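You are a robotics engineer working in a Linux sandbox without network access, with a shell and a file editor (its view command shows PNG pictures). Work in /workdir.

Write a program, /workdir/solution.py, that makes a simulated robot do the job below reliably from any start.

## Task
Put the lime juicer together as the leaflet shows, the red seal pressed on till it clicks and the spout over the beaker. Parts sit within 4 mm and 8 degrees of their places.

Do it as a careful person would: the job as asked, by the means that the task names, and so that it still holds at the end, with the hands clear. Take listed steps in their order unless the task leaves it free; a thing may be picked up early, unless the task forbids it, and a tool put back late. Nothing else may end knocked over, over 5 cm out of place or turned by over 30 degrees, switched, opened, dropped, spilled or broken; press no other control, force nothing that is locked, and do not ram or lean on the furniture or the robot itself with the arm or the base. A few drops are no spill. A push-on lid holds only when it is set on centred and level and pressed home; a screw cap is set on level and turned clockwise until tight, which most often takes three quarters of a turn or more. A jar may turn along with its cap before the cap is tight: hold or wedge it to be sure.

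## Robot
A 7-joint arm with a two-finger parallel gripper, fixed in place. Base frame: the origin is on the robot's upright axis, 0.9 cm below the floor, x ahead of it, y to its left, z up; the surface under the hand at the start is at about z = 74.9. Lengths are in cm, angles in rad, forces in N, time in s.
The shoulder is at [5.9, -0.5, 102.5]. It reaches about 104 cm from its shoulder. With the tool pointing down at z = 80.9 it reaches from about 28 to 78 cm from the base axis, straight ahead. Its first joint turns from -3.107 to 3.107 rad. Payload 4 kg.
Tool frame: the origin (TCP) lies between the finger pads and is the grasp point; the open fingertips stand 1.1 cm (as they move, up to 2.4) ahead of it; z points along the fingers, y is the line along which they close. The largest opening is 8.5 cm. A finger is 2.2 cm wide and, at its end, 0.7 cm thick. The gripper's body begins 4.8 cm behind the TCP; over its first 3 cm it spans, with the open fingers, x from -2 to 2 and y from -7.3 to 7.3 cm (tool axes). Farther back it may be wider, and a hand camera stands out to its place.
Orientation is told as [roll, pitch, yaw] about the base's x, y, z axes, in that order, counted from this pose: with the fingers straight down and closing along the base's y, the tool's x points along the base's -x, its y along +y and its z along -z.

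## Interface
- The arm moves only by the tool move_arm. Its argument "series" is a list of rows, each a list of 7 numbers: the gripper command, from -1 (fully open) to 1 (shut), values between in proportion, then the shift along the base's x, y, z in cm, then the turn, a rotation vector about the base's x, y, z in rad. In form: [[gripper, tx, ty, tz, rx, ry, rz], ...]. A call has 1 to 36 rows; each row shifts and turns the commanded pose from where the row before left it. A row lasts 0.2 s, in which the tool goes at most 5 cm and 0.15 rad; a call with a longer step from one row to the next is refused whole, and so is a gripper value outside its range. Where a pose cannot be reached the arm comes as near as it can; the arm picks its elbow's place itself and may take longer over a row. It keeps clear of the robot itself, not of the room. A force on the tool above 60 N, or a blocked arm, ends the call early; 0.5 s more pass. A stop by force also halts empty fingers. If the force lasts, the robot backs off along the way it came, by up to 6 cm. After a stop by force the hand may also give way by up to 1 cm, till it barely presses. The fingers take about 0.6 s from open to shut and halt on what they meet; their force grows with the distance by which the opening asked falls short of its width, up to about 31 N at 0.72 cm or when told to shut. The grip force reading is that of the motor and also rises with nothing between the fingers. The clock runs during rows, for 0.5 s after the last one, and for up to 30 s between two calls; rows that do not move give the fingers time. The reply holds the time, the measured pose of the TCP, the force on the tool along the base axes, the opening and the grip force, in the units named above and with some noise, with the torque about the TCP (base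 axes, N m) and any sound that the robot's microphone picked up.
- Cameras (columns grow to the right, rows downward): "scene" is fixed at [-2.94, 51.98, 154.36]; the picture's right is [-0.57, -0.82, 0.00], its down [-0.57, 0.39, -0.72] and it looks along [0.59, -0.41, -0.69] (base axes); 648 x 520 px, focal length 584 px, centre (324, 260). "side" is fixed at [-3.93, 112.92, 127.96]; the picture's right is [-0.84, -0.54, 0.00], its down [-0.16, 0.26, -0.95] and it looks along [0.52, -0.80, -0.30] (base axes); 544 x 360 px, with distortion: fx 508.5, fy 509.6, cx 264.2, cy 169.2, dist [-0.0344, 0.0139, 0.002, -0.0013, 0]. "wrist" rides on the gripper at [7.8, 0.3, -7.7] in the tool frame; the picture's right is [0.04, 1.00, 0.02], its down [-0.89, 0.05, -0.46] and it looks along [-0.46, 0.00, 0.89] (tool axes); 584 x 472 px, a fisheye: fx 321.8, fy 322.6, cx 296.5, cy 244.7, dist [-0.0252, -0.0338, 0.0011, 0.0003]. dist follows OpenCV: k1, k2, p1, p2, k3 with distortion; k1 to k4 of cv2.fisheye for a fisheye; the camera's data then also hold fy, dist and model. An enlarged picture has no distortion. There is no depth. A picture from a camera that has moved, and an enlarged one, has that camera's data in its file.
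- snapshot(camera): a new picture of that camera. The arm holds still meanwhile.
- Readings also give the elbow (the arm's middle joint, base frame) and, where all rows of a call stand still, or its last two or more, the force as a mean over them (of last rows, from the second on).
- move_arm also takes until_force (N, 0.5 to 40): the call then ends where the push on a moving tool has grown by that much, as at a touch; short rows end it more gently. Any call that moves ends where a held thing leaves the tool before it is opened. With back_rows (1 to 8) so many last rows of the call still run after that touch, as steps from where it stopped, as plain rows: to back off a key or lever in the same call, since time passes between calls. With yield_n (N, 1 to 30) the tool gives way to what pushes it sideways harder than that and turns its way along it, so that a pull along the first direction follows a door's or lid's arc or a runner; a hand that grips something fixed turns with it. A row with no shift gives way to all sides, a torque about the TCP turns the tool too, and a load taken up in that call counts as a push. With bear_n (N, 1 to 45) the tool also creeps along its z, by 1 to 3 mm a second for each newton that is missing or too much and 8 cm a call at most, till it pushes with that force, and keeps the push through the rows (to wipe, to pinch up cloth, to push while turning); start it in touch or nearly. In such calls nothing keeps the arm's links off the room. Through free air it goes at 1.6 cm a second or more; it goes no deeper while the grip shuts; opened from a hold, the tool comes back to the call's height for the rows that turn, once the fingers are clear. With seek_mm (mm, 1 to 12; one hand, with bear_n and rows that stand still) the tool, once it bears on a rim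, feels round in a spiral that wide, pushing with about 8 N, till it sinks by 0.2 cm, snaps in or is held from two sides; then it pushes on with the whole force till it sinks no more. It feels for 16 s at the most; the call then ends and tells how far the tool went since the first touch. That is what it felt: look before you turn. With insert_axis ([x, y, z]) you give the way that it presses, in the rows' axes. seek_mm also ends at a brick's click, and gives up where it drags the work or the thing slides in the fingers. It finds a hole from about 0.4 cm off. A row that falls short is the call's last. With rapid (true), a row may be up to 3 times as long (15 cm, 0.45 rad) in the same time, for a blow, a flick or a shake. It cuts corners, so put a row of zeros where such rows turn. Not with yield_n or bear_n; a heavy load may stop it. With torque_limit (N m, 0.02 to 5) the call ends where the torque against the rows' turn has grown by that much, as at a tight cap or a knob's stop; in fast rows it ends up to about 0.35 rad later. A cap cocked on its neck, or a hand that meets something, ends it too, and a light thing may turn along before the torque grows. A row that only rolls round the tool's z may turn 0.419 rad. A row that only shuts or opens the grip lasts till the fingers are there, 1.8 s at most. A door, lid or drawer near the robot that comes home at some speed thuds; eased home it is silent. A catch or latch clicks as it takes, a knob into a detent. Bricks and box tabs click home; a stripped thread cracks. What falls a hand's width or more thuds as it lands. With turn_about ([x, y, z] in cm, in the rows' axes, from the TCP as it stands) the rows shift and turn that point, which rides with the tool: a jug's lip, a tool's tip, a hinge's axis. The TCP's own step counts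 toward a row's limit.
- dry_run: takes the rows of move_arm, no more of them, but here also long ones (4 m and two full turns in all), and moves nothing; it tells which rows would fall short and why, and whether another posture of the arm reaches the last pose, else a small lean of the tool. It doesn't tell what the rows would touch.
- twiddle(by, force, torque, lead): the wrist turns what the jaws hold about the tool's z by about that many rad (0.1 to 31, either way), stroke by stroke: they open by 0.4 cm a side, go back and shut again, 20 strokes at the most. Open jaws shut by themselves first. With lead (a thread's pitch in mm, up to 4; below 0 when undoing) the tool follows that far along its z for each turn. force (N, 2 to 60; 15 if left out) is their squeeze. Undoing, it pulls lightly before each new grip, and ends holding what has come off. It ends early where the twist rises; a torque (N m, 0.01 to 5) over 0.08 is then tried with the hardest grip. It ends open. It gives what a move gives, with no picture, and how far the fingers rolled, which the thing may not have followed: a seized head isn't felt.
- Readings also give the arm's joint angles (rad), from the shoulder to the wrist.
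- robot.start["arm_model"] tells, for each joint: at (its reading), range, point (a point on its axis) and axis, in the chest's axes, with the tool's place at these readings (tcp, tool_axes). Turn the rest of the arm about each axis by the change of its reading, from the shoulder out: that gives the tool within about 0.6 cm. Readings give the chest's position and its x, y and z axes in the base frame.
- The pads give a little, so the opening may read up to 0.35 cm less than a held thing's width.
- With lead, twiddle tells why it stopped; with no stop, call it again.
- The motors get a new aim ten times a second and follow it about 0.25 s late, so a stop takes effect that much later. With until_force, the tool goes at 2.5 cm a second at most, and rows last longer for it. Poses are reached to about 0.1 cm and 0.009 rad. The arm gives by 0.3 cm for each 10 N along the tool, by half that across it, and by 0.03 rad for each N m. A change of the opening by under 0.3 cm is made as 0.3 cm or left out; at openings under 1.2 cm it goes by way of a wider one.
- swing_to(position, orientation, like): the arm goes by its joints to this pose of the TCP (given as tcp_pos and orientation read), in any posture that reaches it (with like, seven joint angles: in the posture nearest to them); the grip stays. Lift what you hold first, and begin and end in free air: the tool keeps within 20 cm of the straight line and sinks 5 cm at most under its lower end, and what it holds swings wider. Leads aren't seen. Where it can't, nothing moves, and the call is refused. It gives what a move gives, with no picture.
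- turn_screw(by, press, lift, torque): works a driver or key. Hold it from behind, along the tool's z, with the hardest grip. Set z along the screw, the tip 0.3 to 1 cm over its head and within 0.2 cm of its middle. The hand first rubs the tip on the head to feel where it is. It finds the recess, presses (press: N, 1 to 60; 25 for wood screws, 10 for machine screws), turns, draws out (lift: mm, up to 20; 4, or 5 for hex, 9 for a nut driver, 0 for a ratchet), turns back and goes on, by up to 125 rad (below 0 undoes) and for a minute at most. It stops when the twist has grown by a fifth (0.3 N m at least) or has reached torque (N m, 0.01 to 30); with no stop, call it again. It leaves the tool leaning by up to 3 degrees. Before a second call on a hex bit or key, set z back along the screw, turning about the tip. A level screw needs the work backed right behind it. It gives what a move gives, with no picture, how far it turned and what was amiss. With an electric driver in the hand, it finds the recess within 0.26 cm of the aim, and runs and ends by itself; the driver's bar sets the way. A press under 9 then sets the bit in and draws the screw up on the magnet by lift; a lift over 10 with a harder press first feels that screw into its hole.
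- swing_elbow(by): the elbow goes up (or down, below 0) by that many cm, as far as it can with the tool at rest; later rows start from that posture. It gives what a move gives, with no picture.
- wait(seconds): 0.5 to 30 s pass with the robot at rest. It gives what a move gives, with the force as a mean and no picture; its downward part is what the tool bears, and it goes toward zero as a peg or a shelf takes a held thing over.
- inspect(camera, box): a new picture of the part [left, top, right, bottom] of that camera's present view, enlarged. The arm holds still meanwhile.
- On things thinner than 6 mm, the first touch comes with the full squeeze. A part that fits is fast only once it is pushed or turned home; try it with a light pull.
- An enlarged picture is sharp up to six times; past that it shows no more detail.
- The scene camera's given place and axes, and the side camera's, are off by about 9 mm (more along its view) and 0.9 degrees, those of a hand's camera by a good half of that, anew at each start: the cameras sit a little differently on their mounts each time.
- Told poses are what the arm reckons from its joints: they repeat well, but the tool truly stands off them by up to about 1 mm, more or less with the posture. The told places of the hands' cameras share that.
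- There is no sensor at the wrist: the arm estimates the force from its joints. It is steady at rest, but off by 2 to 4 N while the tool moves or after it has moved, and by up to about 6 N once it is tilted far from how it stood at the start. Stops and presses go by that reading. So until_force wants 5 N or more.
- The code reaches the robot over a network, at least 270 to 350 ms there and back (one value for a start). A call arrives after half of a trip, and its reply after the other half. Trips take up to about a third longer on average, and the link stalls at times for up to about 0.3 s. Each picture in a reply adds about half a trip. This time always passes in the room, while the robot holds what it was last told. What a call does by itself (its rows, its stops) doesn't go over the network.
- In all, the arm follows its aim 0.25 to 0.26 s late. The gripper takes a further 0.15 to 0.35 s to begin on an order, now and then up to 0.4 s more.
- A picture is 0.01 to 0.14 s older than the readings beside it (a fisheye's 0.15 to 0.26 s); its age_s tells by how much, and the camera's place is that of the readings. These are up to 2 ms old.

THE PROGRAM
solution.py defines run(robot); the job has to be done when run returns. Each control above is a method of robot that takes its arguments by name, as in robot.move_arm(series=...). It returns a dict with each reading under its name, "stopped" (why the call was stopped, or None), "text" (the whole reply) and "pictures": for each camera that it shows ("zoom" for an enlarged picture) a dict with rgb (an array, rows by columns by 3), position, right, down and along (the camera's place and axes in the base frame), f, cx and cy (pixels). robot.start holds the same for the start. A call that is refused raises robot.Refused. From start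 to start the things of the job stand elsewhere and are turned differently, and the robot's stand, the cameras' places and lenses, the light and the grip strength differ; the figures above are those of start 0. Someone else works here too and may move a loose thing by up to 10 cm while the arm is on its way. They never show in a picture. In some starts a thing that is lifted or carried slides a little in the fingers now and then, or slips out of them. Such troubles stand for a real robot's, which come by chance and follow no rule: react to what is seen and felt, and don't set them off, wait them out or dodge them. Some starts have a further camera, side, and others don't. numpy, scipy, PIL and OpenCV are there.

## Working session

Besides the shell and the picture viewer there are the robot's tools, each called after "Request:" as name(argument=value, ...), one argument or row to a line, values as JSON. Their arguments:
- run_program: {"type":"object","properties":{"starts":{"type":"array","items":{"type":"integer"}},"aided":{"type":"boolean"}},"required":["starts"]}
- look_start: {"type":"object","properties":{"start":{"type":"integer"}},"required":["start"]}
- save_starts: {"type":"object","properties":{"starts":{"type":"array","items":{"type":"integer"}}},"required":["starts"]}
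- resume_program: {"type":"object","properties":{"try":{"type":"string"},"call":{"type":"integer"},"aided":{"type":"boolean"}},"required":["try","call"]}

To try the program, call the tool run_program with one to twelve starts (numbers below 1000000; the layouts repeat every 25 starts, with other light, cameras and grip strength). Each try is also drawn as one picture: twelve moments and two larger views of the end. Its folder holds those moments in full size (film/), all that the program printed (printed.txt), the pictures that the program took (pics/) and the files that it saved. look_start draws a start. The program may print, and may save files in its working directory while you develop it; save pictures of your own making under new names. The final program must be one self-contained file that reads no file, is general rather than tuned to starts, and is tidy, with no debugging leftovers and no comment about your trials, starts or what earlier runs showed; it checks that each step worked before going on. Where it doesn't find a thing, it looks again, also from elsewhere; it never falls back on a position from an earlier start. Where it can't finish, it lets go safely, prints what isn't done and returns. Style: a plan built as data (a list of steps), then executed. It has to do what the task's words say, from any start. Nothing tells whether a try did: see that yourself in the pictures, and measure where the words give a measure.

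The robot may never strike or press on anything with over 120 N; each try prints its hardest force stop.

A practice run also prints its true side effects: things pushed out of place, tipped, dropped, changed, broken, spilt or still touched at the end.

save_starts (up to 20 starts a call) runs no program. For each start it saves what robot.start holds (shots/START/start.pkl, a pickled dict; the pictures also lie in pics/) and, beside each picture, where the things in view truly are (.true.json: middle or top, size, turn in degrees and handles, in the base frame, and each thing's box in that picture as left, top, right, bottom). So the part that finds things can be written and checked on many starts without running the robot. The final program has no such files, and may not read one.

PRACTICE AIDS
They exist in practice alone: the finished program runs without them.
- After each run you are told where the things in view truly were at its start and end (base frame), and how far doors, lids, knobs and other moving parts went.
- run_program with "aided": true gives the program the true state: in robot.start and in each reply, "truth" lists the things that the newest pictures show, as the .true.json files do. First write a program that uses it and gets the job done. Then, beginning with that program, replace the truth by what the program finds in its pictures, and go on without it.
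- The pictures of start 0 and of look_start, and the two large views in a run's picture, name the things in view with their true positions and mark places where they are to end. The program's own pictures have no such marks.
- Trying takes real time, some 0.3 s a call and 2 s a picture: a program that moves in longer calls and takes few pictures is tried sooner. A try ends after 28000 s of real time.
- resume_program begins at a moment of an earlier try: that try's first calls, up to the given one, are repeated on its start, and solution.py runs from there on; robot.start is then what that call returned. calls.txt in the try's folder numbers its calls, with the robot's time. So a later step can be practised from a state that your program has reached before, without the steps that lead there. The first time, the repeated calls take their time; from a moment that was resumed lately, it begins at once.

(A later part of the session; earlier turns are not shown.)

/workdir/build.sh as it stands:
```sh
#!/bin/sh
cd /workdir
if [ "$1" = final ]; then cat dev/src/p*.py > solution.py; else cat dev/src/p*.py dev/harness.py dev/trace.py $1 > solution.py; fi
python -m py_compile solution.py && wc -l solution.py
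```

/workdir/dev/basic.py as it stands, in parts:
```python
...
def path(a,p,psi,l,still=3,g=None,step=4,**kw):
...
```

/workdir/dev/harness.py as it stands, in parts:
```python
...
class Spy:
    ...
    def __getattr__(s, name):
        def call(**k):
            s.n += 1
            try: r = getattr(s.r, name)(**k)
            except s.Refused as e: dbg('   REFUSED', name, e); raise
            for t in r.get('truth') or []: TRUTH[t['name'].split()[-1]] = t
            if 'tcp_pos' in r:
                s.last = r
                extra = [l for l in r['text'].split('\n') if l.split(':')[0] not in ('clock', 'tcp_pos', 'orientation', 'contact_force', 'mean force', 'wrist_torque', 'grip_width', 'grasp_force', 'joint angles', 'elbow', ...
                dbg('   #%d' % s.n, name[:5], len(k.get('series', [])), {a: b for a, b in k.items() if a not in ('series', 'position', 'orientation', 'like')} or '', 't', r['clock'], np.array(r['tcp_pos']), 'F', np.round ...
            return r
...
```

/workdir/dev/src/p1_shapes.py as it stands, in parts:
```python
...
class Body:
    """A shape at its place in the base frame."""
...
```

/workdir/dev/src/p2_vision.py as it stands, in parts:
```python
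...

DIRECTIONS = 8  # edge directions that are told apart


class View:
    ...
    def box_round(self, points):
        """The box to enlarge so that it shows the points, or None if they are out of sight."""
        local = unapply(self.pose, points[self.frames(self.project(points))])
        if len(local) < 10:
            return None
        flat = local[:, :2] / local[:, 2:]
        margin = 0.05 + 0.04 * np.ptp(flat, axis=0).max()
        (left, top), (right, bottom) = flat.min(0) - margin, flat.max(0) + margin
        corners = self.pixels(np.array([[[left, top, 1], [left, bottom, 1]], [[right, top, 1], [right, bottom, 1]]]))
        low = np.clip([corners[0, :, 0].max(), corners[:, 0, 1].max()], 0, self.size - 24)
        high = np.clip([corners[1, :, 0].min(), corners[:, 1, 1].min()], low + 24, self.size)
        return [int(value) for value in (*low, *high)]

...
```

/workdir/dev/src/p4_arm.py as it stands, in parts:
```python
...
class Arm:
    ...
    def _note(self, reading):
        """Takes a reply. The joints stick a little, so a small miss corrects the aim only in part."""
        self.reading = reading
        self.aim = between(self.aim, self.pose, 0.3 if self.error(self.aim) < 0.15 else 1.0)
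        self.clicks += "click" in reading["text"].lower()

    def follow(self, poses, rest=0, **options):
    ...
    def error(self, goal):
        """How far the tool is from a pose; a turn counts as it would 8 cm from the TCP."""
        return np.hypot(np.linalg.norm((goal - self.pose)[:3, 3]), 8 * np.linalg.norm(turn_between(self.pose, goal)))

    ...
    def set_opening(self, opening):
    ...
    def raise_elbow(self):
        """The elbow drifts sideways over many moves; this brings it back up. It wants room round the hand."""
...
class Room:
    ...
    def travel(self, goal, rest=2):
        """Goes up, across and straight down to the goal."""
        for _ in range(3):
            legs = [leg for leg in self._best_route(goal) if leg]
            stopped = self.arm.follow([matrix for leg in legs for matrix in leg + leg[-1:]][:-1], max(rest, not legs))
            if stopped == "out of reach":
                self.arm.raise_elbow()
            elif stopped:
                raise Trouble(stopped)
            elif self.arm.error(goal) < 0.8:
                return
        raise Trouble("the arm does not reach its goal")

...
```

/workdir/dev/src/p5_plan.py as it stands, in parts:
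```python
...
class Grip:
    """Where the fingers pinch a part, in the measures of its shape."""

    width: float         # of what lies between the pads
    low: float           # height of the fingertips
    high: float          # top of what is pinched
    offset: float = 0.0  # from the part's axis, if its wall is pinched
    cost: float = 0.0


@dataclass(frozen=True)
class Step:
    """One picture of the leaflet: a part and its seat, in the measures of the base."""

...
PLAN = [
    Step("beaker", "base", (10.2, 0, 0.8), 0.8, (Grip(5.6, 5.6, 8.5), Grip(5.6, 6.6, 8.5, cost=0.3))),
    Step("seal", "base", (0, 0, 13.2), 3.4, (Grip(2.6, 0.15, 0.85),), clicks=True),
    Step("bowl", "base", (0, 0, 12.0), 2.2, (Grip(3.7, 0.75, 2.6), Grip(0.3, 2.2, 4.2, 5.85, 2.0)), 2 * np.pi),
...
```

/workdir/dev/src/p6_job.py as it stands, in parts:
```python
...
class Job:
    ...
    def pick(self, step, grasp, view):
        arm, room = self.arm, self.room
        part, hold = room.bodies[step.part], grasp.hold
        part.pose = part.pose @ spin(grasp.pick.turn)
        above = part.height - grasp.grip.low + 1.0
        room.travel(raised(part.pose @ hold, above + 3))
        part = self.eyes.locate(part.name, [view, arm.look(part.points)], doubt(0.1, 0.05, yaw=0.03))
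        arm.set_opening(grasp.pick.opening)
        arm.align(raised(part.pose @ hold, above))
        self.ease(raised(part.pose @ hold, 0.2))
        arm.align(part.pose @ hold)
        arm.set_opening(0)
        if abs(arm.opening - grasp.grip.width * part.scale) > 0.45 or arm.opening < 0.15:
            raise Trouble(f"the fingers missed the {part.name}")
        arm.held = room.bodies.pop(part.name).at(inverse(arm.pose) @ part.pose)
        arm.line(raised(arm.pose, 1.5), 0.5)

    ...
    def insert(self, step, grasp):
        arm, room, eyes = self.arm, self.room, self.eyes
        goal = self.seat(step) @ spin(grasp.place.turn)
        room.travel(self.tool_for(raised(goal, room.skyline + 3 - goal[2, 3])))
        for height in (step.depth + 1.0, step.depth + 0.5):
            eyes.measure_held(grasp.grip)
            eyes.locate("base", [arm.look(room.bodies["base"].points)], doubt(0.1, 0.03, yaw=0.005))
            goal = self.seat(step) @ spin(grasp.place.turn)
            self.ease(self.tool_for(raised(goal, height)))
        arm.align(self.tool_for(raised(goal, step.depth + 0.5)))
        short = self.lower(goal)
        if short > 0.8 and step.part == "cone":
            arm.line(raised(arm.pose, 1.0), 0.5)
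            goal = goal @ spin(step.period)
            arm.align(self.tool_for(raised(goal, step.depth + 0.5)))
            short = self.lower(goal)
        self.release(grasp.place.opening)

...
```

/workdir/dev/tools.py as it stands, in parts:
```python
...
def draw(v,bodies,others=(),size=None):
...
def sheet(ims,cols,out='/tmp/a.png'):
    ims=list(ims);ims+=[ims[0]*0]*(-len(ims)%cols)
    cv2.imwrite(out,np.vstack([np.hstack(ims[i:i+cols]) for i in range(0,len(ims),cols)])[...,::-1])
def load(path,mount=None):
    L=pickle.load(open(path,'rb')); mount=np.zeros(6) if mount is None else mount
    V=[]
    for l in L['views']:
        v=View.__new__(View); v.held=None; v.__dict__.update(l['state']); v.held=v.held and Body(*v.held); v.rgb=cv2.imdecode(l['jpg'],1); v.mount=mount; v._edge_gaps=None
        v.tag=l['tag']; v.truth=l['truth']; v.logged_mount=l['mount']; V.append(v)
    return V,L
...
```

```bash
cd /workdir && sed -n '/carry_out beaker/,$p' runs/013_start113/debug.txt | sed 's/stopped in row \([0-9]*\): the force on the tool changed by as much.*tool got/TOUCH \1/' | cut -c1-200
```

```text
>> carry_out beaker cpu 17
   #26 move_ 12  t 69.2 [71.74 -7.76 90.65] F [-0.7 -2.3 -0.3] w 8.51 q3 0.045
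FIT beaker locate<carry_out views [11] m 0.79/0.79 n 162 d [-0.02 -0.11  0.  ] rot [0. 0. 0.]  | vs truth [-0.04  0.    0.03]
>> best_grasp cost 1.05 Grip(width=5.6, low=5.6, high=8.5, offset=0.0, cost=0.0) lean -0.00 pick [0.41 4.71 7.4 ] place [0.65 4.71 7.4 ]
>> pick beaker cpu 18
   #28 move_ 18  t 74.9 [71.85 -7.36 88.66] F [-0.8  1.2 -0.7] w 8.51 q3 0.363
FIT beaker locate<pick views [11, 12] m 0.70/0.68 n 319 d [0.01 0.01 0.01] rot [0. 0. 0.]  | vs truth [-0.04  0.01  0.04]
   #30 move_ 6  t 78.0 [71.86 -7.37 88.7 ] F [-1.1  1.2 -0.2] w 7.44 q3 0.363
   #31 move_ 3  t 79.4 [71.92 -7.33 85.69] F [-0.2  0.6  1. ] w 7.44 q3 0.356
   #32 move_ 4 {'until_force': 9} t 81.6 [71.93 -7.4  82.33] F [-0.9 -0.1  0.3] w 7.39 q3 0.346
   #33 move_ 2  t 82.8 [71.95 -7.38 82.15] F [-0.8 -0.1  0.2] w 7.44 q3 0.349
   #34 move_ 6  t 85.2 [71.96 -7.38 82.2 ] F [-0.6 -0.1  0.3] w 5.28 q3 0.349
   #35 move_ 2  t 86.5 [71.96 -7.38 82.2 ] F [-0.6 -0.1  0.3] w 5.28 q3 0.349
   #36 move_ 4  t 88.1 [71.94 -7.39 83.72] F [ 0.6  0.5 -2.4] w 5.28 q3 0.349
>> insert beaker cpu 19
   #37 move_ 26  t 94.2 [ 55.41 -11.46 101.1 ] F [ 0.  -0.5 -1.2] w 5.28 q3 0.766
FIT beaker measure_held<insert views [13] m 0.82/0.83 n 89 d [ 0.01 -0.   -0.02] rot [ 0.4 -0.1  0. ]  | vs truth [0.   0.03 0.02]
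FIT base locate<insert views [14] m 0.67/0.67 n 255 d [0.01 0.03 0.01] rot [0. 0. 0.]  | vs truth [-0.08 -0.03  0.05] yaw 0.5
   #40 move_ 17 {'until_force': 9} t 102.7 [ 55.33 -11.54  84.77] F [-0.8 -1.  -0.6] w 5.28 q3 0.684
FIT beaker measure_held<insert views [15] m 0.80/0.81 n 88 d [-0.    0.    0.01] rot [ 0.1  0.  -0. ]  | vs truth [-0.01  0.04  0.04]
FIT base locate<insert views [16] m 0.51/0.52 n 139 d [ 0.01  0.04 -0.01] rot [0. 0. 0.]  | vs truth [-0.08  0.02  0.04] yaw 0.5
   #43 move_ 1 {'until_force': 9} t 105.0 [ 55.44 -11.31  84.28] F [-1.1 -0.9 -0.8] w 5.28 q3 0.682
   #44 move_ 2  t 106.3 [ 55.44 -11.3   84.25] F [-0.9 -0.9 -0.7] w 5.28 q3 0.682
   #45 move_ 11 {'until_force': 6} t 109.3 [ 55.37 -11.32  83.19] F [-1.3 -0.2  0.6] w 5.28 q3 0.672 TOUCH 11
>> lower 0.22139214170377386
>> release  cpu 19
   #46 move_ 6  t 111.7 [ 55.37 -11.32  83.19] F [-1.2 -0.2  0.4] w 7.49 q3 0.67
   #47 move_ 6  t 113.7 [ 55.36 -11.31  88.9 ] F [-1.1  0.9 -0.3] w 7.49 q3 0.714
>> check_seat beaker cpu 19
   #48 move_ 6  t 116.2 [ 55.36 -11.31  88.89] F [-1.   0.8 -0.6] w 8.51 q3 0.714
   #50 move_ 16  t 120.8 [53.21 -7.88 95.  ] F [-0.8  0.4 -0.7] w 8.51 q3 0.86
FIT base locate<check_seat views [19] m 0.80/0.80 n 308 d [-0.02 -0.09 -0.03] rot [0. 0. 0.]  | vs truth [-0.09 -0.07  0.01] yaw 0.5
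FIT beaker locate<check_seat views [17, 18] m 0.80/0.77 n 276 d [-0.01 -0.06 -0.04] rot [ 0.1  0.1 -0. ]  | vs truth [-0.04  0.04 -0.01]
>> carry_out seal cpu 20
   #53 swing 0  t 125.4 [53.2  -7.87 95.04] F [-2.6  0.  -0.8] w 8.51 q3 0.016
   #54 move_ 16  t 129.4 [46.17 15.78 87.65] F [-0.8 -0.2 -0.1] w 8.51 q3 -0.346
FIT seal locate<carry_out views [20] m 0.67/0.69 n 76 d [ 0.01 -0.03  0.  ] rot [0. 0. 0.]  | vs truth [-0.    0.05  0.03]
>> best_grasp cost 0.85 Grip(width=2.6, low=0.15, high=0.85, offset=0.0, cost=0.0) lean -0.00 pick [0.4  4.97 4.5 ] place [0.45 0.26 4.5 ]
>> pick seal cpu 21
   #56 move_ 6  t 132.4 [51.01 15.39 81.97] F [-1.3 -0.2  0.2] w 8.51 q3 -0.513
FIT seal locate<pick views [20, 21] m 0.53/0.40 n 168 d [ 0.   -0.03  0.03] rot [ 0.  0. -0.]  | vs truth [0.   0.02 0.06]
   #58 move_ 6  t 135.4 [51.01 15.39 82.  ] F [-1.5 -0.1  0.3] w 4.51 q3 -0.513
   #59 move_ 3  t 136.8 [50.94 15.49 79.02] F [-0.1 -0.4 -0.4] w 4.51 q3 -0.471
   #60 move_ 2 {'until_force': 9} t 138.3 [50.99 15.45 77.54] F [-0.4 -0.2  0.8] w 4.51 q3 -0.452
   #61 move_ 2  t 139.5 [51.01 15.41 77.3 ] F [-0.2 -0.7  1.3] w 4.51 q3 -0.45
   #62 move_ 6  t 142.1 [51.   15.42 77.37] F [-0.  -0.2  2.2] w 1.73 q3 -0.45
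   #63 move_ 2  t 143.3 [51.   15.42 77.37] F [0.4 0.2 2.6] w 1.73 q3 -0.45
!! TROUBLE the fingers missed the seal
Traceback (most recent call last):
  File "solution.py", line 1477, in run
    try: _run(spy)
         ~~~~^^^^^
  File "solution.py", line 1400, in run
    job.carry_out(step)
    ~~~~~~~~~~~~~^^^^^^
  File "solution.py", line 1460, in w
    r = f(*a, **k)
  File "solution.py", line 1384, in carry_out
    self.pick(step, grasp, view)
    ~~~~~~~~~^^^^^^^^^^^^^^^^^^^
  File "solution.py", line 1460, in w
    r = f(*a, **k)
  File "solution.py", line 1316, in pick
    raise Trouble(f"the fingers missed the {part.name}")
<run_path>.Trouble: the fingers missed the seal

END cpu 21
T {'name': 'juicer base', 'centre': [56.9, -5.3, 82.7], 'size': [20.1, 13.1, 16.0], 'yaw': -104.0, 'tilt': 0, 'foot_top_z': [74.7, 90.7]}
T {'name': 'juice beaker', 'centre': [55.4, -11.5, 79.8], 'size': [5.4, 5.4, 8.2], 'yaw': -121.0, 'tilt': 0, 'foot_top_z': [75.7, 83.9]}
T {'name': 'juice bowl', 'centre': [67.1, 25.0, 76.8], 'size': [14.9, 11.6, 4.1], 'yaw': 131.0, 'tilt': 0, 'foot_top_z': [74.7, 78.8]}
T {'name': 'pulp sieve', 'centre': [59.8, -27.4, 76.2], 'size': [11.6, 11.6, 3.0], 'yaw': 144.0, 'tilt': 0, 'foot_top_z': [74.7, 77.7]}
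T {'name': 'drive coupling', 'centre': [72.4, -1.4, 76.3], 'size': [1.9, 2.2, 3.1], 'yaw': 121.0, 'tilt': 0, 'foot_top_z': [74.7, 77.8]}
T {'name': 'reamer cone', 'centre': [40.4, -0.7, 76.9], 'size': [5.4, 5.4, 4.3], 'yaw': -114.0, 'tilt': 0, 'foot_top_z': [74.7, 79.1]}
T {'name': 'splash guard', 'centre': [39.5, -17.9, 77.1], 'size': [11.6, 11.6, 4.8], 'yaw': 28.0, 'tilt': 0, 'foot_top_z': [74.7, 79.6]}
T {'name': 'juicer lid', 'centre': [44.4, 30.6, 76.4], 'size': [11.8, 11.8, 3.4], 'yaw': 157.0, 'tilt': 0, 'foot_top_z': [74.7, 78.1]}
T {'name': 'shaft seal', 'centre': [51.1, 15.4, 75.2], 'size': [2.5, 2.5, 0.9], 'yaw': 62.0, 'tilt': 0, 'foot_top_z': [74.7, 75.6]}
T {'name': 'leaflet', 'centre': [93.7, 25.0, 88.7], 'size': [44.4, 20.4, 28.0], 'yaw': -94.0, 'tilt': 0, 'foot_top_z': [74.7, 102.8]}
```

```bash
cd /workdir && ls runs/013_start113/film | tail -4 && cat >> dev/tools.py <<'EOF'
def show(run,idx,cols=3,size=None,plain=False):
    V,L=load(glob.glob('/workdir/runs/%s*/log.pkl'%run)[0]); ims=[]
    for i in idx:
        v=V[i]; v.mount=L['views'][-1]['mount']; F={f[0]:Body(*f[:3]) for f in L['views'][i].get('fits',[])}
        im=draw(v,[] if plain else list(F.values()),size=size); cv2.putText(im,'%d %s'%(i,v.tag),(5,15),0,.5,(255,255,0),1); ims.append(im)
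    sheet(ims,cols)
EOF
cat > show.py <<'EOF'
import sys; sys.path.insert(0,'/workdir/dev')
from tools import *
idx=[int(a) for a in sys.argv[2:] if a.isdigit()]
show(sys.argv[1],idx,cols=min(len(idx),3 if len(idx)<7 else 4),size=None if len(idx)<4 else 440,plain='p' in sys.argv)
EOF
python show.py 013 20 21 && python - <<'EOF'
import cv2,numpy as np
a=cv2.imread('/tmp/a.png');f=cv2.imread('/workdir/runs/013_start113/film.png')[600:,760:1160]
cv2.imwrite('/tmp/a.png',np.hstack([a,cv2.resize(f,(584,584))]))
EOF
```

```text
08_109s.png
09_116s.png
10_132s.png
11_143s.png
```

View /tmp/a.png

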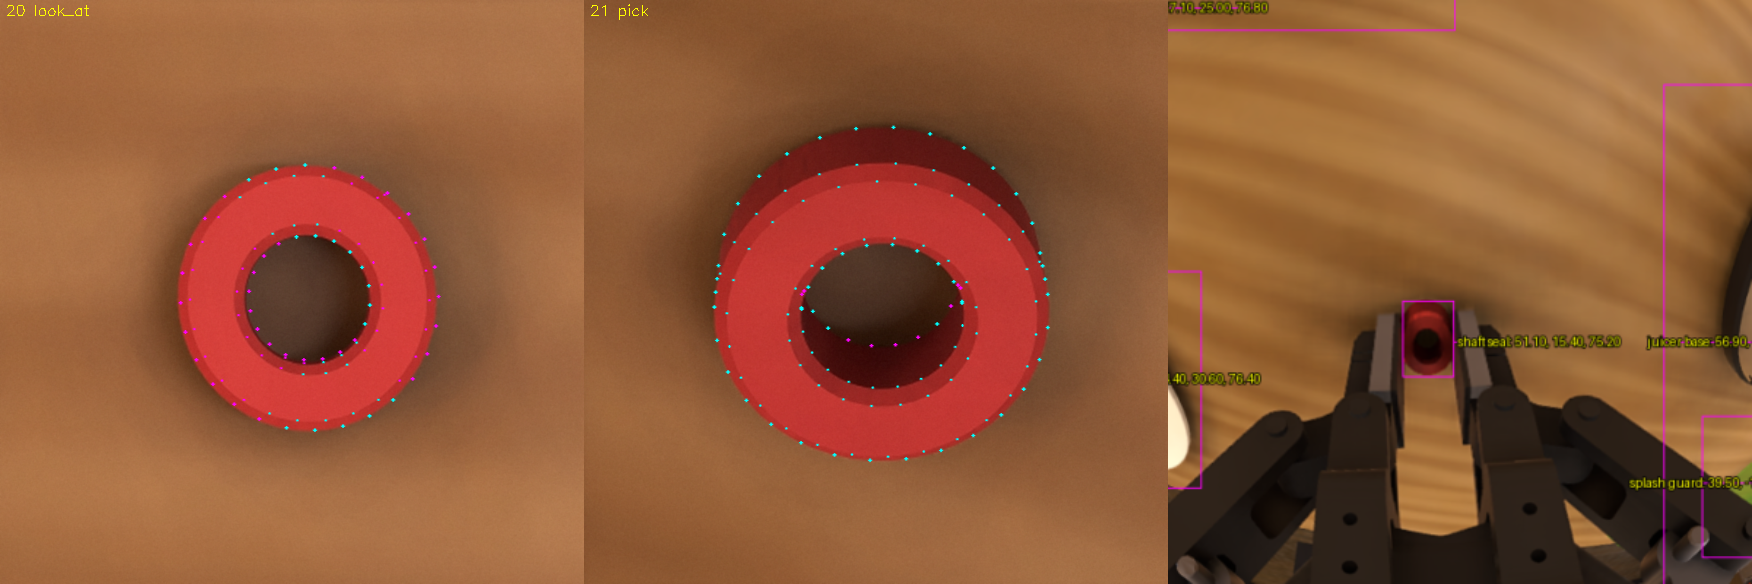

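```bash
cd /workdir && python - <<'EOF'
p='/workdir/dev/src/p4_arm.py'; s=open(p).read()
s=s.replace("0.3 if self.error(self.aim) < 0.15 else 1.0)","max(0.25, 1 - 0.15 / (self.error(self.aim) + 1e-6)))")
s=s.replace('''        self.reading = reading
        self.aim = between''','''        self.reading = reading
        if reading["stopped"] or self.error(self.aim) > 0.5:
            self.aim = self.pose
        self.aim = between''')
open(p,'w').write(s)
p='/workdir/dev/src/p2_vision.py'; s=open(p).read()
s=s.replace("        margin = 0.05 + 0.04 * np.ptp(flat, axis=0).max()\n","        margin = np.maximum(0.07, (LEAST_SPAN / local[:, 2].mean() - np.ptp(flat, axis=0)) / 2)\n")
s=s.replace("DIRECTIONS = 8  # edge directions that are told apart\n","DIRECTIONS = 8  # edge directions that are told apart\nLEAST_SPAN = 14.0  # an enlarged picture shows at least this much of the scene\n")
open(p,'w').write(s)
p='/workdir/dev/src/p5_plan.py'; s=open(p).read()
s=s.replace("(10.2, 0, 0.8), 0.8,","(10.2, 0, 1.0), 0.6,")
s=s.replace('''    cost: float = 0.0


@dataclass(frozen=True)
class Step''','''    cost: float = 0.0
    soft: float = 0.0    # rubber is squeezed by just this much, so that it stays round


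@dataclass(frozen=True)
class Step''')
s=s.replace("Grip(2.6, 0.15, 0.85)","Grip(2.6, 0.15, 0.85, soft=0.2)")
open(p,'w').write(s)
p='/workdir/dev/src/p6_job.py'; s=open(p).read()
s=s.replace("        arm.set_opening(0)\n","        arm.set_opening(grasp.grip.soft and grasp.grip.width * part.scale - grasp.grip.soft)\n")
s=s.replace('''        for height in (step.depth + 1.0''','''        arm.raise_elbow()
        for height in (step.depth + 1.0''')
open(p,'w').write(s)
p='/workdir/dev/harness.py'; s=open(p).read()
s=s.replace("'w', r['grip_width'], 'q3'","'w', r['grip_width'], r['grasp_force'], 'q3'")
open(p,'w').write(s)
EOF
cat > lg.sh <<'EOF'
#!/bin/bash
# usage: lg.sh run from-pattern [to-pattern]
sed -n "/$2/,${3:+/}${3:-\$}${3:+/}p" /workdir/runs/$1*/debug.txt | sed 's/stopped in row \([0-9]*\): the force on the tool changed by as much.*tool got/TOUCH \1/; s/until_force/uf/; s/  */ /g; s/\[ /[/g; s/ move_//' | grep -v '^ File\|~~~\|^ r = f' | cut -c1-${W:-190}
EOF
chmod +x lg.sh; ./build.sh
```

```text
1486 solution.py
```

Request:
run_program(
  starts=[113],
  aided=true,
)

```text
start 113: the program ran to its end; ended at 438 s after 218 calls; force stops 1, the hardest at 65 N; side effects: none; picture: runs/014_start113/film.png
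truly, at the start (base frame, cm): juicer base middle [56.9, -5.3, 82.7], turned -104.0 degrees; juice beaker middle [72.0, -7.4, 78.8], turned -19.0 degrees; juice bowl middle [67.1, 25.0, 76.8], turned 131.0 degrees; pulp sieve middle [59.8, -27.4, 76.2], turned 144.0 degrees; drive coupling middle [72.4, -1.4, 76.3], turned 121.0 degrees; reamer cone middle [40.4, -0.7, 76.9], turned -114.0 degrees; splash guard middle [39.5, -17.9, 77.1], turned 28.0 degrees; juicer lid middle [44.4, 30.6, 76.4], turned 157.0 degrees; shaft seal middle [51.0, 15.4, 75.2], turned 62.0 degrees
truly, at the end (base frame, cm): juicer base middle [56.9, -5.3, 82.7], turned -104.0 degrees; juice beaker middle [55.4, -11.5, 79.8], turned -120.0 degrees; juice bowl middle [57.3, -3.6, 88.3], turned -104.0 degrees; pulp sieve middle [57.8, -2.0, 90.3], turned 161.0 degrees; drive coupling middle [57.7, -2.0, 89.9], turned 136.0 degrees; reamer cone middle [57.7, -2.0, 91.7], turned -164.0 degrees; splash guard middle [41.1, -27.5, 77.1], turned 28.0 degrees; juicer lid middle [44.4, 30.6, 76.4], turned 157.0 degrees; shaft seal middle [57.7, -2.0, 87.9], turned 48.0 degrees
p)
    ~~~~~~~~~~~~~^^^^^^
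  File "solution.py", line 1465, in w
    r = f(*a, **k)
  File "solution.py", line 1389, in carry_out
    self.pick(step, grasp, view)
    ~~~~~~~~~^^^^^^^^^^^^^^^^^^^
  File "solution.py", line 1465, in w
    r = f(*a, **k)
  File "solution.py", line 1320, in pick
    raise Trouble(f"the fingers missed the {part.name}")
<run_path>.Trouble: the fingers missed the guard
```

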